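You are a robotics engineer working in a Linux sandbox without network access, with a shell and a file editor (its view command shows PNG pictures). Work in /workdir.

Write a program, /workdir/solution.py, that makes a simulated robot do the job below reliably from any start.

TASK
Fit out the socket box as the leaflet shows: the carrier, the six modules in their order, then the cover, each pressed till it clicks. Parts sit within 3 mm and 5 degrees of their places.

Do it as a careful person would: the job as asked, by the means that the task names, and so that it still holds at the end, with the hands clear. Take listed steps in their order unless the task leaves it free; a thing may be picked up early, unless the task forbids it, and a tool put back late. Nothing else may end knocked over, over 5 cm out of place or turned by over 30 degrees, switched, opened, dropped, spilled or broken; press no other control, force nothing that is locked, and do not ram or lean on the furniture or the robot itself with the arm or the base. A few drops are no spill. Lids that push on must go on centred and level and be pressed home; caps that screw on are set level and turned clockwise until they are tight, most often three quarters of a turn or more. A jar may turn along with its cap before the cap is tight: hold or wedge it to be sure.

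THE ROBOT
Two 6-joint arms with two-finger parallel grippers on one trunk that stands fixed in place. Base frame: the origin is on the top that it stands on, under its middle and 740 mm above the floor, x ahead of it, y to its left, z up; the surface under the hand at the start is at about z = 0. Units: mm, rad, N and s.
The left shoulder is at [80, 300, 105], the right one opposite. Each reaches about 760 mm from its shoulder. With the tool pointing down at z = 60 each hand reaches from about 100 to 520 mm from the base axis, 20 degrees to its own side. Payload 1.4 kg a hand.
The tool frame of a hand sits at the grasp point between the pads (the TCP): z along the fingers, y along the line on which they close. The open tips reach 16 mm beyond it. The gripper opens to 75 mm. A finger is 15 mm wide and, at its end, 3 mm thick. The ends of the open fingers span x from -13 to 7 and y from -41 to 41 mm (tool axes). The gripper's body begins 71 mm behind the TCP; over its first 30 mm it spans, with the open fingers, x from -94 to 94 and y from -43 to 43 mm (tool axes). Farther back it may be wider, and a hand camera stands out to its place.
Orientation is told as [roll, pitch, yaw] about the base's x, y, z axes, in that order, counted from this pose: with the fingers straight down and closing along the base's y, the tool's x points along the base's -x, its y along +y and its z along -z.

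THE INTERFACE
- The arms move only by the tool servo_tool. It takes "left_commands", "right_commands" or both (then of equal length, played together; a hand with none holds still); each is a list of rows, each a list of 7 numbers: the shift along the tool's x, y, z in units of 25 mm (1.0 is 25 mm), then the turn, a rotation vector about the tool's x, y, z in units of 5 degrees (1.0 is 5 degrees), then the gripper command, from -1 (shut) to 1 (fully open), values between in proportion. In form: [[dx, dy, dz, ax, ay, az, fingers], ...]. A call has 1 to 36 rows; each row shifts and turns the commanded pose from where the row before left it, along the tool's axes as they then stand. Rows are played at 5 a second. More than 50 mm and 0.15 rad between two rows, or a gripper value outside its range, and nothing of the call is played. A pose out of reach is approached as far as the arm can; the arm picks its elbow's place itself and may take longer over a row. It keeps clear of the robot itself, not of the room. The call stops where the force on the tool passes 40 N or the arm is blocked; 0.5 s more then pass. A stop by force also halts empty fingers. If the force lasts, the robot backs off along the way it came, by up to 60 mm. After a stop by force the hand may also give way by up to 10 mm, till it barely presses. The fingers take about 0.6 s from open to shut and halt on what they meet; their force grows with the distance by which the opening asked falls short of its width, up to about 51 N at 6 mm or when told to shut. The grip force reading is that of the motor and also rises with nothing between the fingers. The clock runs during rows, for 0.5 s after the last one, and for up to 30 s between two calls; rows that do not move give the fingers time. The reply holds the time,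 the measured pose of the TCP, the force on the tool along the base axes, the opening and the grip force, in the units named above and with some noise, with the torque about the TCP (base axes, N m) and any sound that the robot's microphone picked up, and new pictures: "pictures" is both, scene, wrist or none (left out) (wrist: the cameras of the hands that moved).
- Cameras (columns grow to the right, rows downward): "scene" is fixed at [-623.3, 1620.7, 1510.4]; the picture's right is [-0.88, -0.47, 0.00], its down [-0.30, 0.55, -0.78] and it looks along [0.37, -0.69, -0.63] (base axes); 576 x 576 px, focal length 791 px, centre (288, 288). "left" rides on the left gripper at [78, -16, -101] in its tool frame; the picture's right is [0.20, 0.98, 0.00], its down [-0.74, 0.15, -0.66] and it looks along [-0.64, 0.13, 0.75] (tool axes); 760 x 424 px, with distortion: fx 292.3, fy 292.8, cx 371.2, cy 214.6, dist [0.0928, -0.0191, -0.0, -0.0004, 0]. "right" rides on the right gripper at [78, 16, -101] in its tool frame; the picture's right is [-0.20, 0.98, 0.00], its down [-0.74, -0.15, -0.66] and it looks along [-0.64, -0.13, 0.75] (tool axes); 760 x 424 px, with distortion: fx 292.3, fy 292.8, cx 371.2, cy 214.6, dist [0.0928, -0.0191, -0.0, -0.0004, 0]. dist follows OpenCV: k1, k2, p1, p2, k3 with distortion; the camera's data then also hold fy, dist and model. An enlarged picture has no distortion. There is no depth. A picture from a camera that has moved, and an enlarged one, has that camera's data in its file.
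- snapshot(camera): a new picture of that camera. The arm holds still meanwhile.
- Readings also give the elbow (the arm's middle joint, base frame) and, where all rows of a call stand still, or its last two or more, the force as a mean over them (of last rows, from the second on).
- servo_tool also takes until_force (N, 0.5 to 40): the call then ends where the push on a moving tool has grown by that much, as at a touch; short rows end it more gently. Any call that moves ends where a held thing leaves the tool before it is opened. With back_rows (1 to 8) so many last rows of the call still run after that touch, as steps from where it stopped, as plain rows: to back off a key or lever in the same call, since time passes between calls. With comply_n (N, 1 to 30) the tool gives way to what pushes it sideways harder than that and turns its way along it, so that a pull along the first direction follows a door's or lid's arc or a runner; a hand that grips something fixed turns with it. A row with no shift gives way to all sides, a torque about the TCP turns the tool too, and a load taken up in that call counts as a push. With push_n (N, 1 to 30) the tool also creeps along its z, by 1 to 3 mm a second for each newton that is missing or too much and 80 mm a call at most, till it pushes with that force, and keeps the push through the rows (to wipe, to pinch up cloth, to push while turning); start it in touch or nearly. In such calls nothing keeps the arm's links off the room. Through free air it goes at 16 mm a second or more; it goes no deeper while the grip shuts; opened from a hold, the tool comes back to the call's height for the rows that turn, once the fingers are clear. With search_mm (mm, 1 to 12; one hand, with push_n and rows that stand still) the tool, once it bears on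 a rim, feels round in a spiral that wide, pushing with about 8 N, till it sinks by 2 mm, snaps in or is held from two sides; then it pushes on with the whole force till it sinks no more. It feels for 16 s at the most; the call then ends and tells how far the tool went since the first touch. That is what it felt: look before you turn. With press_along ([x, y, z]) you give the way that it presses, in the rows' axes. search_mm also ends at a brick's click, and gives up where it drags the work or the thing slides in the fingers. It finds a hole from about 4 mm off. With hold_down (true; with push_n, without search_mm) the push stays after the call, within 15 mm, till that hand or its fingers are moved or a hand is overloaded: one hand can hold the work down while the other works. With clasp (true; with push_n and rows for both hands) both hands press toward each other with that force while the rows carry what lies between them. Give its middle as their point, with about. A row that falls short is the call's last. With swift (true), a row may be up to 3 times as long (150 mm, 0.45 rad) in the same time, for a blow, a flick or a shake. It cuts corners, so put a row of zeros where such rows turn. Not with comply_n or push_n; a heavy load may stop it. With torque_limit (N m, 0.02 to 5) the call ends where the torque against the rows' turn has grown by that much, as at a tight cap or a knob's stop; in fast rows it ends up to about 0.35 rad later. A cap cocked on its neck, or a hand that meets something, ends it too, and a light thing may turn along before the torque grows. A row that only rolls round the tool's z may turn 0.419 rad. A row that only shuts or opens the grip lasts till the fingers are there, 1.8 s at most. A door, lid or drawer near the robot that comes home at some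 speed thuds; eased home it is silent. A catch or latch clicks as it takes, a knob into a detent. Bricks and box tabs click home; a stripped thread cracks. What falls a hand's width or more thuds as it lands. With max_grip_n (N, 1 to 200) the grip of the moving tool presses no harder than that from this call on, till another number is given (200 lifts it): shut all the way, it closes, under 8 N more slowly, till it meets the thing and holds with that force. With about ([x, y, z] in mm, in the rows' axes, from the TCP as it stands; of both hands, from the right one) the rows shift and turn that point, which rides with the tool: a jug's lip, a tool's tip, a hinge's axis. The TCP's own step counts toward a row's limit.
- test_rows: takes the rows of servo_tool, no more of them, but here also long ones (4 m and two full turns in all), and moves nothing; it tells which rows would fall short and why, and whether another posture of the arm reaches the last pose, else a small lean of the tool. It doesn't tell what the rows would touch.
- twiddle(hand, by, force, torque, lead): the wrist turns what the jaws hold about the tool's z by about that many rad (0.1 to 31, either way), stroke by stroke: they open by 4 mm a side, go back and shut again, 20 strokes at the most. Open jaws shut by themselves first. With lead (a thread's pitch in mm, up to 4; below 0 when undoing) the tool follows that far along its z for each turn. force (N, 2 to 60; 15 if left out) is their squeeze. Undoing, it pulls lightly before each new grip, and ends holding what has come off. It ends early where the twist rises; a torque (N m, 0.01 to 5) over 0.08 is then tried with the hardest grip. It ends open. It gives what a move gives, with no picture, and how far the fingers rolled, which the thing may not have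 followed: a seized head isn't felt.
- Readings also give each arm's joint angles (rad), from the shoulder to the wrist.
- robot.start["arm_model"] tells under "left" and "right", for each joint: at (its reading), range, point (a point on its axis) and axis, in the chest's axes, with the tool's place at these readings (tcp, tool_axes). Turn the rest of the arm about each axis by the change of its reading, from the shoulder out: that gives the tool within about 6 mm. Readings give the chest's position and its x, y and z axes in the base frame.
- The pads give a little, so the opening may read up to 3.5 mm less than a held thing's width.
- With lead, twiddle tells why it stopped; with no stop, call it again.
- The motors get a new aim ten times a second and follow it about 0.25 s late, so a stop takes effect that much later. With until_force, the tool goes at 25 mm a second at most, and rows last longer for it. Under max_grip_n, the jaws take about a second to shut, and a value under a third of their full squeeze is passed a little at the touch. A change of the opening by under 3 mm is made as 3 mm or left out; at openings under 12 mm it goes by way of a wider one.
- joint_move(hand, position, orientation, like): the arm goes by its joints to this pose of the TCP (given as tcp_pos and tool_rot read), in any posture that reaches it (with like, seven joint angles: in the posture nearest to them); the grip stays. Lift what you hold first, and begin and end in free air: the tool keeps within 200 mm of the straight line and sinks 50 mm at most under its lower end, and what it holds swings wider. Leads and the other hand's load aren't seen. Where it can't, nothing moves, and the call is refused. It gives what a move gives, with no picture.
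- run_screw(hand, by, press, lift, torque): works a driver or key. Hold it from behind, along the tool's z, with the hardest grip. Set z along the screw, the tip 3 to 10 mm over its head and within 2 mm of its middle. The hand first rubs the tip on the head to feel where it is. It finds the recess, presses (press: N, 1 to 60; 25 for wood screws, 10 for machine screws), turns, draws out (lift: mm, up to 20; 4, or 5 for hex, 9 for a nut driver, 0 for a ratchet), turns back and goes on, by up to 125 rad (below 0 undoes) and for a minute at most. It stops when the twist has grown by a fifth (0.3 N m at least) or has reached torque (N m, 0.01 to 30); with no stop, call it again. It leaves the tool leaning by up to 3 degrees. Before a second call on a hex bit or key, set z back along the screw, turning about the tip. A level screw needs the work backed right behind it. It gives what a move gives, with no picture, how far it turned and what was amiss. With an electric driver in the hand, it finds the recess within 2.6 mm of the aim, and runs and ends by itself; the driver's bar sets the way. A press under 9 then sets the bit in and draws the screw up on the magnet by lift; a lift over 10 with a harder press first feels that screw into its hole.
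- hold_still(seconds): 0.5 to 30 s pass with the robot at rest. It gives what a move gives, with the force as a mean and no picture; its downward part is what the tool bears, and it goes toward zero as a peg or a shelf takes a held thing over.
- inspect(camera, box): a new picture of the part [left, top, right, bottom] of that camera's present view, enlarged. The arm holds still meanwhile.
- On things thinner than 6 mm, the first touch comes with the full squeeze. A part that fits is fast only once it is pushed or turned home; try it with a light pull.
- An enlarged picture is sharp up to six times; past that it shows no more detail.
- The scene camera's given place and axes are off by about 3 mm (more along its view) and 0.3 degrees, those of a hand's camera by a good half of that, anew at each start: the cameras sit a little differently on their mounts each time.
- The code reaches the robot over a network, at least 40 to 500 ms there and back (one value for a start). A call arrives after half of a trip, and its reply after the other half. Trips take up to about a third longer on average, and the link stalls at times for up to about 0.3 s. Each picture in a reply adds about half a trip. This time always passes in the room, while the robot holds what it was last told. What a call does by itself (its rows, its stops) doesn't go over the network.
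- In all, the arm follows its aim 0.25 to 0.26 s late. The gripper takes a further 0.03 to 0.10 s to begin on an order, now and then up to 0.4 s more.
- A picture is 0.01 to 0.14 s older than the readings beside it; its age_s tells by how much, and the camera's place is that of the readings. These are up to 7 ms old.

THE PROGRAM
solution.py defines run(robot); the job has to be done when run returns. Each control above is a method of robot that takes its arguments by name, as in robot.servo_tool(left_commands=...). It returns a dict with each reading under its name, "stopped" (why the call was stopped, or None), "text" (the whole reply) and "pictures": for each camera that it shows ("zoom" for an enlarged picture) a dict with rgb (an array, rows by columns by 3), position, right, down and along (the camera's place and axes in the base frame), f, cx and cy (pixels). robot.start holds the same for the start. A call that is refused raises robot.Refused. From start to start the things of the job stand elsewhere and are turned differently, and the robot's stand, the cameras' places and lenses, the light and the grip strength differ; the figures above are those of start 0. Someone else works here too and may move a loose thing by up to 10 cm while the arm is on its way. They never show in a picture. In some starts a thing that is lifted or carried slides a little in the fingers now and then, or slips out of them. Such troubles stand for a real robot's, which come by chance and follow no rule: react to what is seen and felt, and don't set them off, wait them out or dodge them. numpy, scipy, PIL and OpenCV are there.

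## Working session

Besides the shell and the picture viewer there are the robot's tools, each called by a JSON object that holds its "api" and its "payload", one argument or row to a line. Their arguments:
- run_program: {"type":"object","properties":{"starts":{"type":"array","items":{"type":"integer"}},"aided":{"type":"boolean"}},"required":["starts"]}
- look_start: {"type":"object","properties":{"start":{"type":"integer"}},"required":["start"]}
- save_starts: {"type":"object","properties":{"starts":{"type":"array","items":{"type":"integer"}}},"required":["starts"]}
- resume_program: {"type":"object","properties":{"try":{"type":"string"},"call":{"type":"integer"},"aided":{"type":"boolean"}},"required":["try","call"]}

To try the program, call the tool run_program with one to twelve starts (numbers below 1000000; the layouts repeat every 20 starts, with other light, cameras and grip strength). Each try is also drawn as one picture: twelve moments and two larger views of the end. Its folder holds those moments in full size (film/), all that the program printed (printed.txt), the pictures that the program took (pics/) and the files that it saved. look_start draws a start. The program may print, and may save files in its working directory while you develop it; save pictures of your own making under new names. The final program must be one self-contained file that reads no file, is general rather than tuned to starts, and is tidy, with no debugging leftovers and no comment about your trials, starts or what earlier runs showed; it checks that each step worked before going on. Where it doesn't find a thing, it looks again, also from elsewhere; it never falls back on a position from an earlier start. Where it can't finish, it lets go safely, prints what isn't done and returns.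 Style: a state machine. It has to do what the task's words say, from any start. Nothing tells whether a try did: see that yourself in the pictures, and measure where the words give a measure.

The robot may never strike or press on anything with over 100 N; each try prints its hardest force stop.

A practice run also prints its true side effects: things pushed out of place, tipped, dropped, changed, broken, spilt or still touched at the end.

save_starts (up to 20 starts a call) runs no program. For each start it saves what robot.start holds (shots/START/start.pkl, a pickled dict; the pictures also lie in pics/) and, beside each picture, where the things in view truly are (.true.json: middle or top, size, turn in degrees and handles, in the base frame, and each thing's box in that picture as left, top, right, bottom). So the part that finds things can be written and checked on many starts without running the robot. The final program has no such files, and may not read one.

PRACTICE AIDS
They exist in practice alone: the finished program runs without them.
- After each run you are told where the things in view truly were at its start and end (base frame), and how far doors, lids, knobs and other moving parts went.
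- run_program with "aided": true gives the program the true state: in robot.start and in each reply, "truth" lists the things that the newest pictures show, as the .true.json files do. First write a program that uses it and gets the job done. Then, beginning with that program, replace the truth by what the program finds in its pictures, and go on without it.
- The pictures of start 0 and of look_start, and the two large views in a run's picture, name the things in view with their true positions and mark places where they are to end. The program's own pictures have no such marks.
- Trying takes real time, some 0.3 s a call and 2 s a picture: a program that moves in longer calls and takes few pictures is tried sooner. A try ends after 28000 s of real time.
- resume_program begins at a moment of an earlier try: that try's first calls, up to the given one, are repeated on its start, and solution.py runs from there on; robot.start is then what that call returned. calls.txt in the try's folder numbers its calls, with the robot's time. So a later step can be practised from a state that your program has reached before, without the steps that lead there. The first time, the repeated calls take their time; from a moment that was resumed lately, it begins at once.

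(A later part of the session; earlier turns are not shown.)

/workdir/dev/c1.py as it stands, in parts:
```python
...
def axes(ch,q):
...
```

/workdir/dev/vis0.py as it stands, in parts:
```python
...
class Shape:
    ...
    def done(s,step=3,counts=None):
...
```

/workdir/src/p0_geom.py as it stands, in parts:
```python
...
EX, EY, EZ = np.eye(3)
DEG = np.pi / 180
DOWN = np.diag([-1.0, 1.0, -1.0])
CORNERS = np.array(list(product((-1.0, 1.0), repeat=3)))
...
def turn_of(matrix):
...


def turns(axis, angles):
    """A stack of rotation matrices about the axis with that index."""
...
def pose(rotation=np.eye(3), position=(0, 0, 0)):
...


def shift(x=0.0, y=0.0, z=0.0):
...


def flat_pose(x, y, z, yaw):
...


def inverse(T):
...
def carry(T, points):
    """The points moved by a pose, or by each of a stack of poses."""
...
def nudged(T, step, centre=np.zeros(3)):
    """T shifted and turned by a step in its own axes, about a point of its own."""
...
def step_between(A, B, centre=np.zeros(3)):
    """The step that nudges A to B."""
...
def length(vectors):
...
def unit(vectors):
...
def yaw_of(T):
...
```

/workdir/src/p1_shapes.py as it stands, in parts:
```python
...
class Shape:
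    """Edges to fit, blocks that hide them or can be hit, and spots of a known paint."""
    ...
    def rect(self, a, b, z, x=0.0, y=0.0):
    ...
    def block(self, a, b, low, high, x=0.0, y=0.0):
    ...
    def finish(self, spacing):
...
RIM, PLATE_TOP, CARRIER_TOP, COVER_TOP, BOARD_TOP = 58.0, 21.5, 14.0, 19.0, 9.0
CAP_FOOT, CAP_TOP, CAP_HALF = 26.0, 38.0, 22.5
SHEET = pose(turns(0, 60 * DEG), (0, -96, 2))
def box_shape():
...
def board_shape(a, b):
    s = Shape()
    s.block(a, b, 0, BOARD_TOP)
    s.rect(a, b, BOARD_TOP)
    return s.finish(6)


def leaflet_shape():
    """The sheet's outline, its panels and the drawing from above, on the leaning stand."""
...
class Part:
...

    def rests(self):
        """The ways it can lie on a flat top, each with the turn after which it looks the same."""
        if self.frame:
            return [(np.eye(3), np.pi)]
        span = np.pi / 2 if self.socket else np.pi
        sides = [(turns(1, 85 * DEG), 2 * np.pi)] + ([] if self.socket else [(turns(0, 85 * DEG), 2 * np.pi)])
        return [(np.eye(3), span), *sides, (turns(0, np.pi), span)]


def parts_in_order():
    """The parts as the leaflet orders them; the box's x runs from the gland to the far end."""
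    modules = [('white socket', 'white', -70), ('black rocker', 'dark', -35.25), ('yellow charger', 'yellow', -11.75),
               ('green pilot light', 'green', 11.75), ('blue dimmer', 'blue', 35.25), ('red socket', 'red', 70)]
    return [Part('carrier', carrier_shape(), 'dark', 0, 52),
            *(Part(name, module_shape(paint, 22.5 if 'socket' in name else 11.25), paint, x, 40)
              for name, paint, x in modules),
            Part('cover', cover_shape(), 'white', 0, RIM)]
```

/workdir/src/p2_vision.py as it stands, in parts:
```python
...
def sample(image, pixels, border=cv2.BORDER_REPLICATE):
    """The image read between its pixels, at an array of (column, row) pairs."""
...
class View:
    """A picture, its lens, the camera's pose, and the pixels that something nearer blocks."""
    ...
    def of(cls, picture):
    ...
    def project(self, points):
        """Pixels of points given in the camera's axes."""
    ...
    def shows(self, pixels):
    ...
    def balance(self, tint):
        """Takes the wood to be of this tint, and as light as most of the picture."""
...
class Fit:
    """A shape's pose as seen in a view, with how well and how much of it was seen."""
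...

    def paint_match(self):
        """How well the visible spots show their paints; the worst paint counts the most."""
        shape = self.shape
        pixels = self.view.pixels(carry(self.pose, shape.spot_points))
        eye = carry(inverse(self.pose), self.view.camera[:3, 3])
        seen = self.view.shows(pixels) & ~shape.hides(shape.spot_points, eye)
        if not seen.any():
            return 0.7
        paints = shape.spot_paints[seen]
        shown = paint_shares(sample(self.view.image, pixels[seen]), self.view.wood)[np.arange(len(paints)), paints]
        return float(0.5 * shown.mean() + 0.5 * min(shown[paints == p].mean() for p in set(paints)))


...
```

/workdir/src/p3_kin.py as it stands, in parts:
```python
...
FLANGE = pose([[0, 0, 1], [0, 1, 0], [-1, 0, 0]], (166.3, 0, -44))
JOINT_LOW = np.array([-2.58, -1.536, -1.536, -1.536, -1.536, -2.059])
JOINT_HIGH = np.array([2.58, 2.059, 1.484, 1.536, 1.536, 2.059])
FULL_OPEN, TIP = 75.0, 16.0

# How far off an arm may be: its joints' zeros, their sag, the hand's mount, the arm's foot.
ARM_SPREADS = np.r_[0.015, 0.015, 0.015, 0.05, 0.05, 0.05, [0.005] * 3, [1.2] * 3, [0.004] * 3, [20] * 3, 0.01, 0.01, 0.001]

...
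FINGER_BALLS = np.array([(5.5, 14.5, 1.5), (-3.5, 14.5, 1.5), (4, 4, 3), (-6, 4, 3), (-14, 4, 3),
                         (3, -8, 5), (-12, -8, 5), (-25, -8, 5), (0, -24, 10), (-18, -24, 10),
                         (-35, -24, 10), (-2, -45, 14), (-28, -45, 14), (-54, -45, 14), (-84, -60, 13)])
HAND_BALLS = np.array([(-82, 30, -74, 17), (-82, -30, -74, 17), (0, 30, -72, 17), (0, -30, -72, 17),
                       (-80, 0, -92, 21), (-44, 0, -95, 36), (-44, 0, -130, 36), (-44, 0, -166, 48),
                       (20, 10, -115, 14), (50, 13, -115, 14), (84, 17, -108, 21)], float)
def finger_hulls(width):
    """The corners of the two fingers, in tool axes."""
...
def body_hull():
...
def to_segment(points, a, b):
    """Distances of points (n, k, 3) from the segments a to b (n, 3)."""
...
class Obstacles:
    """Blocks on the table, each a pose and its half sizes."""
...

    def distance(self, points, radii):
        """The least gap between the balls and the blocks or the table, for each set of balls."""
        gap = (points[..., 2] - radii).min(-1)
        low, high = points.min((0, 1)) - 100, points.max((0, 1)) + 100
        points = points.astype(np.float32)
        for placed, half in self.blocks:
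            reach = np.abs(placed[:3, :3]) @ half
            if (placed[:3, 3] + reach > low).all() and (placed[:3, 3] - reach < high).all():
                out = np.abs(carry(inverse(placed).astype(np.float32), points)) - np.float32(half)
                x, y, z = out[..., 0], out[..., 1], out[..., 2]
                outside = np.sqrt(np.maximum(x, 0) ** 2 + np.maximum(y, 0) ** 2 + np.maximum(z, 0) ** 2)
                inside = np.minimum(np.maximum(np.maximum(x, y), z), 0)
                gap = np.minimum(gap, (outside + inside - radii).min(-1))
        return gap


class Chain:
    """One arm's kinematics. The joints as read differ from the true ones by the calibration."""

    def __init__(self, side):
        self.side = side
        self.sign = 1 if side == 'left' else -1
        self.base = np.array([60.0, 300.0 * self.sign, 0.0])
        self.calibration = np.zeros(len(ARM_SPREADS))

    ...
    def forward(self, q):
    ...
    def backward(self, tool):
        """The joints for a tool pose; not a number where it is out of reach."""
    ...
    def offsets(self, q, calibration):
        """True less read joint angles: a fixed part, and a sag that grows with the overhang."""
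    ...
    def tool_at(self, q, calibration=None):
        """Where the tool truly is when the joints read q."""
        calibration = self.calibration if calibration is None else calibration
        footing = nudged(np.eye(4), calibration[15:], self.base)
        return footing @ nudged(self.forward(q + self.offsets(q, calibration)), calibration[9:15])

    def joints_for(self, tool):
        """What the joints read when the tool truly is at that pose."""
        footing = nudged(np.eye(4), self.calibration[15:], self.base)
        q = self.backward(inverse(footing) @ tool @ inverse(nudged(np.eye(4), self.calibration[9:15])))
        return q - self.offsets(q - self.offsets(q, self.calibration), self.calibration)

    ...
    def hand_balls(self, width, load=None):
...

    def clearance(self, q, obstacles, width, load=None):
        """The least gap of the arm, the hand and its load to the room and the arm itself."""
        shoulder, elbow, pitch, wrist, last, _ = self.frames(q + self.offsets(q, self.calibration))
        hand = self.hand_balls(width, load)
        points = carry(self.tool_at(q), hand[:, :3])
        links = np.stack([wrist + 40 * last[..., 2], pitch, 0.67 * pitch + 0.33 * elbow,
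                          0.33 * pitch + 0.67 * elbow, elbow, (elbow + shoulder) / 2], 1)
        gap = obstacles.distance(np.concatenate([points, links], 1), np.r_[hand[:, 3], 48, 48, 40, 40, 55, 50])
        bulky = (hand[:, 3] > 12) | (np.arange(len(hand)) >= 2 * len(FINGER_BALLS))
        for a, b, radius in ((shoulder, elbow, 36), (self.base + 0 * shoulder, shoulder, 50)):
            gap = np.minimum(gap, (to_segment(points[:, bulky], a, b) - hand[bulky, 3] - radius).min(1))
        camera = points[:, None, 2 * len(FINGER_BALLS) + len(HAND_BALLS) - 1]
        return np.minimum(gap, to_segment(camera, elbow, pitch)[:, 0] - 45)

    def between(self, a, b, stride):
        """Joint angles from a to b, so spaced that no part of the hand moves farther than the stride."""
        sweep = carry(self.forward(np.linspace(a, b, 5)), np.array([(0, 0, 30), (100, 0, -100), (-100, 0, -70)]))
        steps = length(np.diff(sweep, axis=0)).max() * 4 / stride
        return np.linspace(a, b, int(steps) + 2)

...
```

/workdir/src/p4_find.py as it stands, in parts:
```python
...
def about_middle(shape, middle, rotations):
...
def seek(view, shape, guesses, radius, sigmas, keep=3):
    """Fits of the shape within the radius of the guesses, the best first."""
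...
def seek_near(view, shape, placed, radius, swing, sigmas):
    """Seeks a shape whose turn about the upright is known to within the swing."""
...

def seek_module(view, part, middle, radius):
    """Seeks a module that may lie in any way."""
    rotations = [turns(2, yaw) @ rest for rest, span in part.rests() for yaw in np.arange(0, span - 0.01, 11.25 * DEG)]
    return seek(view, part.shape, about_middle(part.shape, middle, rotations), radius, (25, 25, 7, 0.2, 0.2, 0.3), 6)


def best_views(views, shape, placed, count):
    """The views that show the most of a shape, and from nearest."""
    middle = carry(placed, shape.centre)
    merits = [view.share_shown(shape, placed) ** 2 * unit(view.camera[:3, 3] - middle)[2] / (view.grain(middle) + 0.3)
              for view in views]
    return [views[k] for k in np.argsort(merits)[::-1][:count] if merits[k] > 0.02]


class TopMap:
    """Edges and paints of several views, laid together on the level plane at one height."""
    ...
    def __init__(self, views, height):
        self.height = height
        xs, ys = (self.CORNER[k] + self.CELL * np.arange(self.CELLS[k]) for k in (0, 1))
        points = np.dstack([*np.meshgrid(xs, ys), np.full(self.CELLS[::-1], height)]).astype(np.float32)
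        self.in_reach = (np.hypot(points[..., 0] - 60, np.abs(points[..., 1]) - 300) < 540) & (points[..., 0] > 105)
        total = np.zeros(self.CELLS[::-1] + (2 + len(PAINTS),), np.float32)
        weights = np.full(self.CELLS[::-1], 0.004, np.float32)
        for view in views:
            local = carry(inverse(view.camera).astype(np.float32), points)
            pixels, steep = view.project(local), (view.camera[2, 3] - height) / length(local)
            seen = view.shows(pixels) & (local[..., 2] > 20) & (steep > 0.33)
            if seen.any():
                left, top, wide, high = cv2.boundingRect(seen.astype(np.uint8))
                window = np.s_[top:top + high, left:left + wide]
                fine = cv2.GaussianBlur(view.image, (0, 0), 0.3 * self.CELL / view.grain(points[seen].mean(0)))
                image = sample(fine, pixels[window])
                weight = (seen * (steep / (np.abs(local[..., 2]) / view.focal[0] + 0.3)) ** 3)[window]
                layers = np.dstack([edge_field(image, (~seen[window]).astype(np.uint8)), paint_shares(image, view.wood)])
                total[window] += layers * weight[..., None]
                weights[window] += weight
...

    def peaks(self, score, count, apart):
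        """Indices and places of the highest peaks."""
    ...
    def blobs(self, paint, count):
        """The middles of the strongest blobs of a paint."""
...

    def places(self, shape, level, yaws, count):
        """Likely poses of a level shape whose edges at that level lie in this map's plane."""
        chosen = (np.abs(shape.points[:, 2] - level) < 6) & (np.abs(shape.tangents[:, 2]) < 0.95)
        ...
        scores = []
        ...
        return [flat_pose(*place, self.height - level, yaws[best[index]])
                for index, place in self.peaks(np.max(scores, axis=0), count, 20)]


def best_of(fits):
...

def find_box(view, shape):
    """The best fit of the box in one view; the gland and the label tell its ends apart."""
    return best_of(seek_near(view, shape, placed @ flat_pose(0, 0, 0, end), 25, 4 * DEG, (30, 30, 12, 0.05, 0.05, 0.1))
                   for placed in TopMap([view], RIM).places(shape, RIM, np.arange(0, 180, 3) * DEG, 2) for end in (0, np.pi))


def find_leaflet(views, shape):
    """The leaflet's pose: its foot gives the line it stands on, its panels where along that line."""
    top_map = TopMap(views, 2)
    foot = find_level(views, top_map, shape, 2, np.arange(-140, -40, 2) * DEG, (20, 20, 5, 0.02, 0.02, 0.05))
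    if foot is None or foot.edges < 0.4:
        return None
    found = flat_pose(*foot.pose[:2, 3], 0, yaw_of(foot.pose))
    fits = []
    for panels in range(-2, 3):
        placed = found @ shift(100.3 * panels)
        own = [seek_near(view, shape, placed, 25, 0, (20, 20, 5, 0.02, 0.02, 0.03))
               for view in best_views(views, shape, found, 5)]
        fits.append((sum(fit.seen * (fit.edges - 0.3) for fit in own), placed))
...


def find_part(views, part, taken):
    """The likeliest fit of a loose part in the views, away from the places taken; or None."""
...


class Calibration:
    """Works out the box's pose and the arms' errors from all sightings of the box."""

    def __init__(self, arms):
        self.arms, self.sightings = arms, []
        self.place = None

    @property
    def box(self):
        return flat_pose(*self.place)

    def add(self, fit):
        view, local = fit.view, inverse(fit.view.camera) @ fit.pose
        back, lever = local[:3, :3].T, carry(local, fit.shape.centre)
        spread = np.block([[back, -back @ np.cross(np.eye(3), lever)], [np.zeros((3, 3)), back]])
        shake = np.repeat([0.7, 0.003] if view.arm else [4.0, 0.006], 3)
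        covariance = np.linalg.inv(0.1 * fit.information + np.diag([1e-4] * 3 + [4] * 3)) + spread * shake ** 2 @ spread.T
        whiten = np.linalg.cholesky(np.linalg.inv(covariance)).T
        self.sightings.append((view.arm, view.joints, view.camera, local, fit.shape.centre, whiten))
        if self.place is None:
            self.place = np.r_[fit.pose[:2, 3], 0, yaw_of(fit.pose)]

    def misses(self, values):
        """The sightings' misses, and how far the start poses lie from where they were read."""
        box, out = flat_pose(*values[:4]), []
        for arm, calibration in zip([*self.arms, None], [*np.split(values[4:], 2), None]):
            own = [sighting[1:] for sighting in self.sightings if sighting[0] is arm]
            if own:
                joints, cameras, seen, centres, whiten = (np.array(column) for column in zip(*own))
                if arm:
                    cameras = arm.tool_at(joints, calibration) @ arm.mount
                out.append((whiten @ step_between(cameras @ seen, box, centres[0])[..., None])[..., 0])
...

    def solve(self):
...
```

```bash
cd /workdir; cp -r src /tmp/src_v0; python3 - <<'E'
s=open('src/p3_kin.py').read()
s=s.replace("JOINT_LOW = np.array([-2.58, -1.536, -1.536, -1.536, -1.536, -2.059])\nJOINT_HIGH = np.array([2.58, 2.059, 1.484, 1.536, 1.536, 2.059])",
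"JOINT_LOW = np.array([-2.58, -1.536, -1.25, -1.536, -1.4, -2.059])\nJOINT_HIGH = np.array([2.58, 2.059, 1.484, 1.536, 1.4, 2.059])")
s=s.replace("their sag, the hand's mount, the arm's foot.","their sag, the camera's mount, the arm's foot.")
s=s.replace("[1.2] * 3, [0.004] * 3","[1.5] * 3, [0.003] * 3")
s=s.replace("return footing @ nudged(self.forward(q + self.offsets(q, calibration)), calibration[9:15])","return footing @ self.forward(q + self.offsets(q, calibration))")
s=s.replace("inverse(footing) @ tool @ inverse(nudged(np.eye(4), self.calibration[9:15])))","inverse(footing) @ tool)")
a=s.index("    def distance(self, points, radii):");b=s.index("class Chain:")
s=s[:a]+'''    def gaps(self, points):
        """How far each point of each set lies from the nearest block, or the table."""
        points = points.astype(np.float32)
        gaps, low, high = points[..., 2], points.min(1) - 60, points.max(1) + 60
        for placed, half in self.blocks:
            reach = np.abs(placed[:3, :3]) @ half
            near = ((placed[:3, 3] + reach > low) & (placed[:3, 3] - reach < high)).all(1)
            out = np.abs(carry(inverse(placed).astype(np.float32), points[near])) - np.float32(half)
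            x, y, z = out[..., 0], out[..., 1], out[..., 2]
            outside = np.sqrt(np.maximum(x, 0) ** 2 + np.maximum(y, 0) ** 2 + np.maximum(z, 0) ** 2)
            gaps = gaps.copy()
            gaps[near] = np.minimum(gaps[near], outside + np.minimum(np.maximum(np.maximum(x, y), z), 0))
        return gaps


'''+s[b:]
a=s.index("    def clearance(self");b=s.index("    def between(self")
s=s[:a]+'''    def clearance(self, q, obstacles, width, load=None, wary=0.0):
        """The least gap of the arm, the hand and its load to the room and the arm itself.

        The warier, the less a gap counts that lies far from the fingertips.
        """
        shoulder, elbow, pitch, wrist, last, _ = self.frames(q + self.offsets(q, self.calibration))
        hand = self.hand_balls(width, load)
        points = carry(self.tool_at(q), hand[:, :3])
        links = np.stack([wrist + 40 * last[..., 2], pitch, 0.67 * pitch + 0.33 * elbow,
                          0.33 * pitch + 0.67 * elbow, elbow, (elbow + shoulder) / 2], 1)
        gaps = obstacles.gaps(np.concatenate([points, links], 1)) - np.r_[hand[:, 3], 48, 48, 40, 40, 55, 50]
        bulky = np.nonzero((hand[:, 3] > 12) | (np.arange(len(hand)) >= 2 * len(FINGER_BALLS)))[0]
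        for a, b, radius in ((shoulder, elbow, 36), (self.base + 0 * shoulder, shoulder, 50)):
            gaps[:, bulky] = np.minimum(gaps[:, bulky], to_segment(points[:, bulky], a, b) - hand[bulky, 3] - radius)
        camera = 2 * len(FINGER_BALLS) + len(HAND_BALLS) - 1
        gaps[:, camera] = np.minimum(gaps[:, camera], to_segment(points[:, None, camera], elbow, pitch)[:, 0] - 45)
        remote = np.r_[np.minimum(np.hypot(hand[:, 0], hand[:, 2] - TIP) / 150, 1), np.ones(6)]
        return (gaps / (1 + wary * remote)).min(1)

    def jacobian(self, q, point):
        """How a point of the tool shifts, and how the tool turns, with each joint (base axes)."""
        tools = self.tool_at(np.vstack([q, q + 1e-4 * np.eye(6)]))
        spins = turn_of(tools[1:, :3, :3] @ tools[0, :3, :3].T)
        return np.c_[carry(tools[1:], point) - carry(tools[0], point), spins].T / 1e-4

'''+s[b:]
open('src/p3_kin.py','w').write(s)

s=open('src/p2_vision.py').read()
s=s.replace('''    def paint_match(self):''','''    def weight(self):
        """How firmly the fit pins the pose down, given that the camera's own pose is a little off."""
        local = inverse(self.view.camera) @ self.pose
        back, lever = local[:3, :3].T, carry(local, self.shape.centre)
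        spread = np.block([[back, -back @ np.cross(np.eye(3), lever)], [np.zeros((3, 3)), back]])
        shake = np.repeat([0.7, 0.003] if self.view.arm else [4.0, 0.006], 3)
        own = np.linalg.inv(0.1 * self.information + np.diag([1e-4] * 3 + [4] * 3))
        return np.linalg.inv(own + spread * shake ** 2 @ spread.T)

    def paint_match(self):''')
open('src/p2_vision.py','w').write(s)

s=open('src/p1_shapes.py').read()
a=s.index("    def rests(self):");b=s.index("def parts_in_order")
s=s[:a]+'''    @property
    def middle(self):
        return carry(self.pose, self.shape.centre)

    def attitudes(self, leaning):
        """The ways a module can lie on a flat top, or also lean on something, in every direction."""
        rests = [(np.eye(3), np.pi / 2 if self.socket else np.pi), (turns(0, np.pi), np.pi)]
        for axis in (1,) if self.socket else (1, 0):
            tilts = (85,) if not leaning else (20, 45, 65, 85, 105) if axis else (20, 85)
            rests += [(turns(axis, tilt * DEG), 2 * np.pi) for tilt in tilts]
        return [turns(2, yaw) @ rest for rest, span in rests for yaw in np.arange(0, span - 0.01, 11.25 * DEG)]

    def balls(self):
        """Balls (x, y, z, radius) that roughly fill the part."""
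        centre, half = self.shape.centre, self.shape.half
        radius = min(half.min(), 13)
        steps = [np.linspace(radius - h, h - radius, int(np.ceil(h / radius - 0.2))) for h in half]
        return np.array([(*(centre + offset), radius + 1) for offset in product(*steps)])


'''+s[b:]
open('src/p1_shapes.py','w').write(s)

s=open('src/p4_find.py').read()
a=s.index("def seek_module");b=s.index("def best_views")
s=s[:a]+'''def seek_module(view, part, middle, radius, leaning=True):
    """Seeks a module that may lie in any way."""
    guesses = about_middle(part.shape, middle, part.attitudes(leaning))
    return seek(view, part.shape, guesses, radius, (25, 25, 10, 0.25, 0.25, 0.3), 10 if leaning else 6)


def fused(fits):
    """The pose on which several fits of one thing agree best."""
    first, centre, weights = fits[0].pose, fits[0].shape.centre, [fit.weight() for fit in fits]
    pull = sum(weight @ step_between(first, fit.pose, centre) for weight, fit in zip(weights, fits))
    return nudged(first, np.linalg.solve(sum(weights), pull), centre)


def pins_across(views, placed):
    """Whether a socket's two pin holes lie along its y, where they should lie along its x."""
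    darkness = np.zeros(2)
    for view, (k, axis) in product(views, enumerate((EX, EY))):
        eye = carry(inverse(placed), view.camera[:3, 3])
        for hole in (BOWL_FLOOR * EZ + side * 9.5 * axis for side in (1, -1)):
            mouth = hole + (eye - hole) * (CAP_TOP - BOWL_FLOOR) / (eye[2] - BOWL_FLOOR)
            ring = turns(2, np.arange(8) * np.pi / 4) @ EX
            pixels = view.pixels(carry(placed, np.vstack([hole + ring, hole + 4.5 * ring])))
            if eye[2] > 60 and length(mouth[:2]) < 18 and view.shows(pixels).all():
                light = np.log(sample(view.image, pixels).max(1) + 10)
                darkness[k] += np.median(light[8:]) - np.median(light[:8])
    return darkness[1] > darkness[0] + 0.1


'''+s[b:]
s=s.replace('''    def places(self, shape, level, yaws, count):
        """Likely poses of a level shape whose edges at that level lie in this map's plane."""''','''    def within(self, point, radius):
        return length(self.points[..., :2] - point[:2]) < radius

    def places(self, shape, level, yaws, count, zone=1):
        """Likely poses of a level shape whose edges at that level lie in this map's plane."""''')
s=s.replace("self.peaks(np.max(scores, axis=0), count, 20)]","self.peaks(np.max(scores, axis=0) * zone, count, 20)]")
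s=s.replace("        points = np.dstack([*np.meshgrid(xs, ys)","        self.points = points = np.dstack([*np.meshgrid(xs, ys)")
a=s.index("def find_box");b=s.index("def find_leaflet")
s=s[:a]+'''def find_box(view, shape):
    """The best fit of the box in one view, either way round."""
    return best_of(seek_near(view, shape, placed @ flat_pose(0, 0, 0, end), 25, 4 * DEG, (30, 30, 12, 0.05, 0.05, 0.1))
                   for placed in TopMap([view], RIM).places(shape, RIM, np.arange(0, 180, 3) * DEG, 2) for end in (0, np.pi))


def right_way_round(views, shape, placed):
    """The box's pose or that with its ends swapped: the orange gland and the label tell which."""
    ends, votes = [placed, placed @ flat_pose(0, 0, 0, np.pi)], 0
    for view in best_views(views, shape, placed, 6):
        near = seek_near(view, shape, placed, 60, 6 * DEG, (30, 30, 15, 0.06, 0.06, 0.1)).pose
        fits = [Fit(view, shape, near @ inverse(placed) @ end, (2, 2, 2, 0.02, 0.02, 0.02), (1.5, 1)) for end in ends]
        if best_of(fits).edges > 0.45:
            votes += fits[0].paint - fits[1].paint + 5 * (fits[0].edges - fits[1].edges)
    return ends[int(votes < 0)]


'''+s[b:]
a=s.index("def find_part(");b=s.index("class Calibration")
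s=s[:a]+'''def candidates(views, part, taken):
    """Poses at which the views may show a loose part, the likeliest first, away from the places taken."""
    shape, found = part.shape, []
    for height in (23, RIM + 20):
        top_map = TopMap(views, height)
        if part.frame:
            for placed in top_map.places(shape, 2 * shape.half[2], np.arange(0, 180, 3) * DEG, 3, top_map.in_reach):
                fit = best_of(seek_near(view, shape, placed, 12, 2.5 * DEG, (20, 20, 7, 0.08, 0.06, 0.1))
                              for view in best_views(views, shape, placed, 2))
                found += [(fit.score, fit.pose)] if fit else []
        else:
            for middle in top_map.blobs(part.paint, 4) + (top_map.blobs('dark', 4) if part.paint == 'white' else []):
                chosen = best_views(views, shape, pose(position=middle - shape.centre), 3)
                for fit in seek_module(chosen[0], part, middle, 28, False)[:2] if chosen else []:
                    others = [seek_near(view, shape, fit.pose, 20, 0, (20, 20, 7, 0.05, 0.05, 0.05)).score for view in chosen[1:]]
                    found.append(((fit.score + max(others, default=0.3)) / 2, fit.pose))
                if found and max(merit for merit, _ in found) > 0.62:
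                    break
        taken = list(taken)
        for _, placed in sorted(found, key=lambda entry: -entry[0]):
            middle = carry(placed, shape.centre)
            if all(length(middle - place) > 22 for place in taken):
                taken.append(middle)
                yield placed
        found = []


def recognise(views, part, guess):
    """A loose part's pose in enlarged views of its place, and how well it fits them (0 to 1)."""
    shape, best = part.shape, (0, guess)
    for view in views:
        starts = ([seek_near(view, shape, guess, 20, 4 * DEG, (20, 20, 10, 0.2, 0.1, 0.1))] if part.frame else
                  seek_module(view, part, carry(guess, shape.centre), 25)[:4])
        for start in starts:
            fits = [seek_near(other, shape, start.pose, 8, 0, (6, 6, 6, 0.1, 0.1, 0.1)) for other in views]
            placed = fused(fits)
            merit = np.mean([Fit(other, shape, placed, (1.5, 1.5, 1.5, 0.01, 0.01, 0.01), (1.5, 0.8, 0.5)).score for other in views])
            if merit > best[0]:
                best = merit, placed
    merit, placed = best
    return merit, placed @ flat_pose(0, 0, 0, np.pi / 2 if part.socket and pins_across(views, placed) else 0)


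'''+s[b:]
a=s.index("        view, local = fit.view, inverse(fit.view.camera) @ fit.pose\n        back");b=s.index("    def misses(self, values):")
s=s[:a]+'''        view, whiten = fit.view, np.linalg.cholesky(fit.weight()).T
        self.sightings.append((view.arm, view.joints, view.camera, inverse(view.camera) @ fit.pose, fit.shape.centre, whiten))

'''+s[b:]
s=s.replace('''    def __init__(self, arms):
        self.arms, self.sightings = arms, []
        self.place = None
''','''    def __init__(self, arms, box):
        self.arms, self.sightings = arms, []
        self.place = np.r_[box[:2, 3], 0, yaw_of(box)]
''')
s=s.replace("cameras = arm.tool_at(joints, calibration) @ arm.mount","cameras = nudged(arm.tool_at(joints, calibration), calibration[9:15]) @ arm.given_mount")
open('src/p4_find.py','w').write(s)
s=open('src/p1_shapes.py').read()
s=s.replace("CAP_FOOT, CAP_TOP, CAP_HALF = 26.0, 38.0, 22.5","CAP_FOOT, CAP_TOP, CAP_HALF, BOWL_FLOOR = 26.0, 38.0, 22.5, 26.0")
s=s.replace("    s.rect(a, b, BOARD_TOP)\n","    s.rect(a, b, BOARD_TOP)\n    s.rect(a, b, 0)\n")
open('src/p1_shapes.py','w').write(s)
E
cat > src/p5_arm.py <<'E'
# ---------------------------------------------------------------- driving an arm

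class Interrupted(Exception):
    """A step did not go as planned; the message says how."""


class Arm(Chain):
    """Moves one arm by its joints, making up for their friction, and takes its pictures."""

    FRICTION = np.array([0.006, 0.014, 0.016, 0.013, 0.012, 0.010])
    STIFFNESS = np.array([80.0, 80, 80, 40, 10, 10])

    def __init__(self, robot, side):
        super().__init__(side)
        self.robot = robot
        self.read(robot.start)
        self.home = self.aim = self.q
        self.in_step = False
        self.lens = View.of(robot.start['pictures'][side])
        self.given_mount = inverse(self.forward(self.q)) @ self.lens.camera
        self.lens.block([carry(self.forward(self.q), hull) for hull in (*finger_hulls(0), body_hull())], 3)
        self.tint = self.lens.wood
        self.opening = FULL_OPEN
        self.lag = np.array([self.FRICTION, -self.FRICTION]) + (0, 0, -0.003, 0, 0, 0)
        self.held = self.grasp = None

    def read(self, reply):
        rotation = Rotation.from_euler('xyz', reply[self.side + '_tool_rot']).as_matrix() @ DOWN
        self.q = self.backward(pose(rotation, reply[self.side + '_tcp_pos']))
        self.width = reply[self.side + '_gripper_width']
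        self.reply = reply

    @property
    def tool(self):
        return self.tool_at(self.q)

    @property
    def mount(self):
        return nudged(np.eye(4), self.calibration[9:15]) @ self.given_mount

    @property
    def load(self):
        """Balls round what the hand holds, in tool axes."""
        if self.held is None:
            return None
        balls = self.held.balls()
        return np.c_[carry(inverse(self.grasp), balls[:, :3]), balls[:, 3]]

    # ------------------------------------------------------------ motion

    def get_in_step(self):
        """Tells the arm afresh where to be, so that the commanded pose is known. Needs free air."""
        aim = np.clip(self.q + self.lag.mean(0), JOINT_LOW + 0.02, JOINT_HIGH - 0.02)
        goal = self.forward(aim)
        try:
            self.read(self.robot.joint_move(hand=self.side, position=goal[:3, 3].tolist(),
                                            orientation=Rotation.from_matrix(goal[:3, :3] @ DOWN).as_euler('xyz').tolist()))
        except self.robot.Refused:
            return
        self.aim, self.in_step = aim, not self.reply['stopped']

    def strides(self, path):
        """How long the steps of a path are, with turns counted like the shifts that a row allows."""
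        steps = step_between(self.forward(path[:-1]), self.forward(path[1:]))
        return np.maximum.reduce([length(steps[:, :3]), length(steps[:, 3:]) * 330, np.abs(np.diff(path, axis=0)).max(1) * 250])

    def play(self, aims, **options):
        """Commands these joint angles, one a row; tells whether a click was heard."""
        aims, clicked = np.vstack([self.aim, np.clip(aims, JOINT_LOW - 0.02, JOINT_HIGH + 0.02)]), False
        pieces = [1 if stride < 48 else int(stride / 25) + 1 for stride in self.strides(aims)]
        aims = np.vstack([np.linspace(a, b, n + 1)[1:] for a, b, n in zip(aims, aims[1:], pieces)])
        for first in range(0, len(aims), 36):
            poses = self.forward(np.vstack([self.aim, aims[first:first + 36]]))
            rows = step_between(poses[:-1], poses[1:]) / np.repeat([25, 5 * DEG], 3)
            rows = np.c_[rows, np.full(len(rows), 2 * self.opening / FULL_OPEN - 1)]
            try:
                self.read(self.robot.servo_tool(**{self.side + '_commands': rows.tolist()}, **options))
            except self.robot.Refused as refusal:
                self.aim, self.in_step = self.q, False
                raise Interrupted(str(refusal))
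            self.aim, clicked = aims[first:first + 36][-1], clicked or 'click' in self.reply['text']
            if self.reply['stopped']:
                self.aim, self.in_step = self.q, False
                raise Interrupted(self.reply['stopped'])
        return clicked

    def lead(self, way):
        """How far the command must lie ahead of the joints to move them that way."""
        return self.lag.mean(0) + np.clip(way / (0.6 * self.FRICTION), -1, 1) * (self.lag[0] - self.lag[1]) / 2

    def follow(self, corners, stride):
        """Goes through these joint angles, easing in and out."""
        corners = [self.q, *corners]
        path = np.vstack([self.q] + [self.between(a, b, 6)[1:] for a, b in zip(corners, corners[1:])])
        run = np.r_[0, np.cumsum(self.strides(path) + 1e-9)]
        count = int(run[-1] / stride) + 4
        speeds = np.minimum(np.minimum(np.arange(1, count + 1), np.arange(count, 0, -1)) / 3, 1)
        path = np.array([np.interp(np.cumsum(speeds) / speeds.sum() * run[-1], run, joint) for joint in path.T]).T
        aims = path + self.lead(np.diff(np.vstack([self.q, path]), axis=0) / speeds[:, None] * min(speeds.sum(), 6))
        return self.play(np.vstack([aims, aims[-1]]))

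    def go(self, corners):
        """Goes through these joint angles in free air, and learns from where the joints come to rest."""
        way = corners[-1] - [self.q, *corners][-2]
        self.follow(corners, 34)
        if np.abs(self.q - corners[-1]).max() > 0.06:
            self.aim, self.in_step = self.q, False
            raise Interrupted('the arm fell short')
        for joint in np.nonzero(np.abs(way) > 3 * self.FRICTION)[0]:
            side = int(way[joint] < 0)
            self.lag[side, joint] += 0.25 * (self.aim[joint] - self.q[joint] - self.lag[side, joint])

    def line(self, goal, stride=10.0):
        """Moves the tool straight to a pose, or as far toward it as it reaches."""
        start = self.tool
        way = step_between(start, goal)
        count = int(length(way[:3]) / 8 + length(way[3:]) / 0.1) + 1
        corners = self.joints_for(np.array([nudged(start, way * k / count) for k in range(1, count + 1)]))
        corners = corners[np.cumprod(self.slack(corners) > min(self.slack(self.q), 0) - 0.015) > 0]
        return len(corners) > 0 and self.follow(corners, stride)

    def settle(self, goal, point, reach, tolerance):
        """Edges the joints on till a point of the tool, and what lies within reach of it, is where it should be."""
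        weights = np.array([1, 1, 0.5, 0.5 * reach, 0.5 * reach, reach])
        for _ in range(12):
            tool = self.tool
            miss = weights * np.r_[carry(goal, point) - carry(tool, point), turn_of(goal @ tool.T * 1.0 if False else goal[:3, :3] @ tool[:3, :3].T)]
            if length(miss) < tolerance:
                return True
            jacobian = weights[:, None] * self.jacobian(self.q, point)
            way = np.linalg.solve(jacobian.T @ jacobian + 15 ** 2 * np.eye(6), jacobian.T @ miss)
            way[np.abs(way) * length(jacobian.T) < 0.3 * tolerance] = 0
            taut = self.q + self.lag.mean(0) + 0.55 * np.sign(way) * self.FRICTION
            start = np.where(way > 0, np.maximum(self.aim, taut), np.where(way < 0, np.minimum(self.aim, taut), self.aim))
            aim = start + np.sign(way) * np.clip(0.8 * np.abs(way), 0.0015, 0.02)
            aim = np.clip(aim, self.q + self.lag[1] - 0.025, self.q + self.lag[0] + 0.025)
            self.play([start, aim])
        return False

    def push(self, force, point, rest):
        """Bears down with about that force at a point of the tool, from these joint angles."""
        torques = self.jacobian(rest, point)[2] * -force / 1000
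        aim = rest + self.lead(torques / self.STIFFNESS / 3) + torques / self.STIFFNESS
        return self.play(np.linspace(self.aim, aim, 4)[1:])

    def relax(self):
        """Takes the strain off the joints."""
        self.play(np.linspace(self.aim, self.q + self.lag.mean(0), 4)[1:])

    def set_fingers(self, opening):
        if opening != self.opening:
            self.opening = float(np.clip(opening, 0, FULL_OPEN))
            self.play([self.aim] * 2)

    # ------------------------------------------------------------ pictures

    def view_of(self, picture):
        view = View.of(picture)
        self.q = self.backward(view.camera @ inverse(self.given_mount))
        view.arm, view.joints, view.camera = self, self.q, self.tool @ self.mount
        view.block([carry(self.tool, body_hull())], 2)
        view.behind_fingers = view.blocked.copy()
        view.block([carry(self.tool, hull) for hull in finger_hulls(self.width)], 2.5)
        view.balance(self.tint)
        return view

    def look(self):
        """A picture of all that the hand's camera sees."""
        return self.view_of(self.robot.snapshot(camera=self.side)['pictures'][self.side])

    def look_at(self, points):
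        """An enlarged picture that takes in these points as far as it can."""
        box = frame_round(self.lens.project(carry(inverse(self.tool @ self.mount), points)), self.lens.size)
        return self.view_of(self.robot.inspect(camera=self.side, box=box)['pictures']['zoom'])


def frame_round(pixels, size):
    """A box of the picture's own proportions, inside it, round the pixels that it shows."""
    low, high = np.clip(pixels.min(0), 0, size), np.clip(pixels.max(0), 0, size)
    half = size / 2 * np.clip(((high - low) / size).max(), 1 / 6, 1)
    middle = np.clip((low + high) / 2, half, size - half)
    return [int(v) for v in np.r_[middle - half, middle + half].round()]


E
sed -i 's/turn_of(goal @ tool.T \* 1.0 if False else goal/turn_of(goal/' src/p5_arm.py
cat > src/p6_room.py <<'E'
# ---------------------------------------------------------------- what stands on the table

class Room:
    """Where the things are, as far as seen."""

    STANDS = [(shift(5, 0, 300), np.array([62.0, 62, 300])),
              *((shift(60, side * 300, 5), np.array([40.0, 104, 10])) for side in (1, -1))]

    def __init__(self, arms):
        self.arms, self.parts = arms, parts_in_order()
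        self.box_shape, self.leaflet_shape = box_shape(), leaflet_shape()
        self.box, self.leaflet, self.boards = None, None, []

    @property
    def loose(self):
        """The parts that are known to lie about."""
        held = [arm.held for arm in self.arms]
        return [part for part in self.parts if part.pose is not None and not part.fitted and part not in held]

    def assembly(self):
        """The shape of the box with what has been fitted to it."""
        shape = Shape()
        shape.add(self.box_shape, np.zeros(3))
        shape.spots = self.box_shape.spots
        for part in self.parts:
            if part.fitted:
                shape.add(part.shape, part.seat[:3, 3])
        return shape.finish(3)

    def box_blocks(self):
        blocks = [(shift(z=PLATE_TOP / 2), (140, 60, PLATE_TOP / 2)), (shift(z=RIM / 2), (105, 30, RIM / 2)),
                  (shift(-117, 0, 38), (13, 12, 12))]
        blocks += [part.block(part.seat) for part in self.parts if part.fitted]
        return [(self.box @ placed, np.array(half, float)) for placed, half in blocks]

    def standing_blocks(self, without=()):
        """All that rises above the table and the boards."""
        if self.leaflet is None:
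            return self.STANDS + [(shift(300, 0, 0), np.array([400.0, 900, 60])), (shift(640, 0, 150), np.array([130.0, 500, 150]))]
        leaflet = [(self.leaflet @ SHEET @ shift(0, 150, -20), np.array([220.0, 163, 27])),
                   (self.leaflet @ shift(0, 40, 80), np.array([212.0, 65, 80]))]
        return self.STANDS + self.box_blocks() + leaflet + [part.block(part.pose) for part in self.loose if part not in without]

    def obstacles(self, arm, without=(), floor=0):
        """What that arm can run into, leaving out the parts named, and counting all below the floor."""
        blocks = self.standing_blocks(without) + [(placed @ shift(*shape.centre), shape.half) for placed, shape in self.boards]
        other = self.arms[arm is self.arms[0]]
        shoulder, elbow, pitch, wrist, _, tool = other.frames(other.parked)
        hand = carry(tool, other.hand_balls(FULL_OPEN)[:, :3])
        for points in (np.array([other.base, shoulder, elbow]), np.array([elbow, pitch, wrist]), hand):
            low, high = points.min(0) - 55, points.max(0) + 55
            blocks.append((shift(*(low + high) / 2), (high - low) / 2))
        return Obstacles(blocks + ([(shift(300, 0, -100), np.array([900.0, 1200, 100 + floor]))] if floor else []))

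    def level(self, points):
        """The height of the flat top under each point; not a number near an edge or off the known table."""
        flats = [(placed, shape.half[:2], BOARD_TOP) for placed, shape in self.boards] + [(self.leaflet, (210, 96), np.nan)]
        known = [carry(placed, CORNERS * (*half, 0)) for placed, half, _ in flats]
        known += [carry(placed, CORNERS * half) for placed, half in self.STANDS + self.box_blocks()]
        sides = ConvexHull(np.vstack(known)[:, :2]).equations
        height = np.where((points[..., :2] @ sides[:, :2].T + sides[:, 2]).max(-1) < -10, 0.0, np.nan)
        for placed, half, top in flats:
            beyond = (np.abs(carry(inverse(placed), points)[..., :2]) - half).max(-1)
            height = np.where(beyond < -12, top, np.where(beyond < 12, np.nan, height))
        return height

    def update_views(self, views):
        """Gives the hand cameras' views their poses by the newest calibration."""
        for view in views:
            if view.arm:
                view.camera = view.arm.tool_at(view.joints) @ view.arm.mount

    def block_fixed(self, views, box=True):
        hulls = [carry(placed, CORNERS * half) for placed, half in self.STANDS + (self.box_blocks() if box else [])]
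        hulls.append(carry(self.leaflet @ SHEET, (0, 152.5, 0) + CORNERS * (210, 152.5, 1)))
        for view in views:
            view.block(hulls, 3)

    def block_nearer(self, view, part):
        """Blocks what stands between the camera and a part."""
        eye, hulls = view.camera[:3, 3], []
        for other in self.loose:
            if other is not part and length(other.middle - eye) < length(part.middle - eye):
                hulls += other.shape.hulls(other.pose)
        view.block(hulls, 0.5)

    def find_boards(self, views):
        """Finds the boards on which the frames and the modules were laid out."""
        top_map, self.boards = TopMap(views, BOARD_TOP), []
        for shape, frames in ((board_shape(125, 110), True), (board_shape(110, 100), False)):
            middles = [part.middle for part in self.loose if part.frame == frames]
            zone, found = top_map.within(np.mean(middles or [self.box[:3, 3]], axis=0), 110), []
            for placed in top_map.places(shape, BOARD_TOP, np.arange(0, 180, 2) * DEG, 8, zone):
                fits = [seek_near(view, shape, placed, 10, 0, (10, 10, 2, 0.01, 0.01, 0.04))
                        for view in best_views(views, shape, placed, 4)]
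                if fits:
                    placed = fused(fits)
                    merits = [Fit(fit.view, shape, placed, (2, 2, 1, 0.005, 0.005, 0.005), (2, 1)).edges for fit in fits]
                    found.append((np.mean(merits), flat_pose(*placed[:2, 3], 0, yaw_of(placed))))
            if found:
                self.boards.append((max(found, key=lambda entry: entry[0])[1], shape))


E
cat > src/p7_plan.py <<'E'
# ---------------------------------------------------------------- choosing grasps and places

HOVER, PAD, FINGER_ROOM = 45.0, np.array([1.0, 0, 11]), 11.0


def hover_over(tools, height=HOVER):
    """The tool poses raised, in the plane between the fingers."""
    closing = tools[..., :3, 1]
    return pose(position=height * unit(EZ - closing * closing[..., 2:])) @ tools


class Grasps:
    """The ways to hold a part: tool poses in its axes, the widths, and what counts against each."""

    def __init__(self, part):
        rows, half = [], part.shape.half
        if part.frame:
            for yaw, lean, along in product((0, 180), range(-30, 31, 10), (0, -25, 25, -50, 50)):
                height = 2 * half[2] - (6 if part.paint == 'dark' else 12) + self.overhang(lean * DEG)
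                rows.append((yaw, lean, along, height, 2 * half[1], (along / 25) ** 2 + (lean / 20) ** 2, True))
        else:
            for yaw, lean in product((0, 180, 90, 270), range(-170, 181, 10)):
                upper, body = abs(lean) <= 30, abs(lean) > 120
                height = CAP_FOOT + 2 + self.overhang(lean * DEG) if upper else 11 if body else 32
                width = 2 * half[1 if yaw % 180 == 0 else 0] + (-3 if body else 0.5)
                aside = 0 if upper else np.sign(lean) * (2.5 if part.socket == (yaw % 180 == 0) == False else 2.5)
                rows.append((yaw, lean, aside, height, width, (lean / 30) ** 2 if upper else 0.5, upper and yaw % 180 == 0))
        yaw, lean, aside, height, self.widths, self.costs, seats = np.array(rows, float).T
        self.poses = (pose(turns(2, yaw * DEG)) @ pose(turns(1, lean * DEG) @ DOWN, np.c_[aside, 0 * aside, height])
                      @ shift(*-PAD))
        self.seats = seats > 0

    @staticmethod
    def overhang(lean):
        """How far a fingertip reaches below the middle of its pad."""
        return 5 * np.cos(lean) + 6 * abs(np.sin(lean))


class Plan:
    """What it costs to get a part to its seat from each grasp and each place on the table."""

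    SETTING_DOWN, SHORT = 6.0, 8 * DEG

    def __init__(self, room, part):
        self.room, self.part, self.grasps = room, part, Grasps(part)
        self.onward = np.array([self.seat_costs(arm, self.grasps.poses, self.grasps.widths) for arm in room.arms])
        self.onward[:, ~self.grasps.seats] = np.inf
        self.places = self.from_place = None

    def strain(self, arm, tools, widths, hover=HOVER, without=()):
        """How risky it is to come down to each of these tool poses; infinite where it can't be done."""
        costs = np.full(len(tools), np.inf)
        index = np.nonzero((tools[:, 2, 2] < -0.45) & (length(tools[:, :3, 3] - arm.base) < 700))[0]
        index = index[arm.slack(arm.backward(tools[index])) > -0.1]
        low, high = arm.joints_for(tools[index]), arm.joints_for(hover_over(tools[index], hover))
        slack = np.minimum(arm.slack(low), arm.slack(high))
        obstacles = self.room.obstacles(arm, (self.part, *without))
        for width in np.unique(widths[index]):
            own = (slack > 0.03) & (widths[index] == width)
            if own.any():
                gaps = [arm.clearance(q[own], obstacles, min(width + FINGER_ROOM, FULL_OPEN), wary=2.5)
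                        for q in (low, (2 * low + high) / 3, high)]
                gap = np.min(gaps, axis=0)
                costs[index[own]] = np.where(gap > 0.7, (0.1 / slack[own]) ** 2 + (3 / np.maximum(gap, 0.7)) ** 2, np.inf)
        return costs + 1 + tools[:, 2, 2]

    def seat_costs(self, arm, grasps, widths):
        return self.strain(arm, shift(z=5) @ self.room.box @ self.part.seat @ grasps, widths, entry_height(self.part) - 5)

    def hold_costs(self, arm, places, without=()):
        """The cost of each grasp at each of these poses of the part."""
        tools = (places[:, None] @ self.grasps.poses).reshape(-1, 4, 4)
        costs = self.strain(arm, tools, np.tile(self.grasps.widths, len(places)), without=without)
        return costs.reshape(len(places), -1)

    def free_places(self):
        """Poses in which the part could rest on a flat top, clear of other things."""
        part, shape, places = self.part, self.part.shape, []
        rests = [(np.eye(3), 12)] + ([] if part.frame or part.socket else [(turns(1, 85 * DEG), 12)])
        spots = np.array(list(product(range(140, 520, 30), range(-540, 660, 30), [0.0])))
        standing = Obstacles(self.room.standing_blocks((part,)))
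        for rest, count in rests:
            span = np.pi if rest[2, 2] > 0.5 else 2 * np.pi
            for rotation in turns(2, np.arange(count) * span / count) @ rest:
                corners = (shape.corners - shape.centre) @ rotation.T
                levels = self.room.level(spots[:, None] + corners)
                flat = np.ptp(levels, axis=1) == 0
                middles = spots[flat] + (levels[flat, :1] - corners[:, 2].min()) * EZ
                placed = pose(rotation, middles - rotation @ shape.centre)
                room = standing.gaps(carry(placed, part.balls()[:, :3]) + 100 * EZ - 100 * EZ)
                places.append(placed[room.min(1) > 0])
        return np.vstack(places)
E
echo ok
```

```text
ok
```

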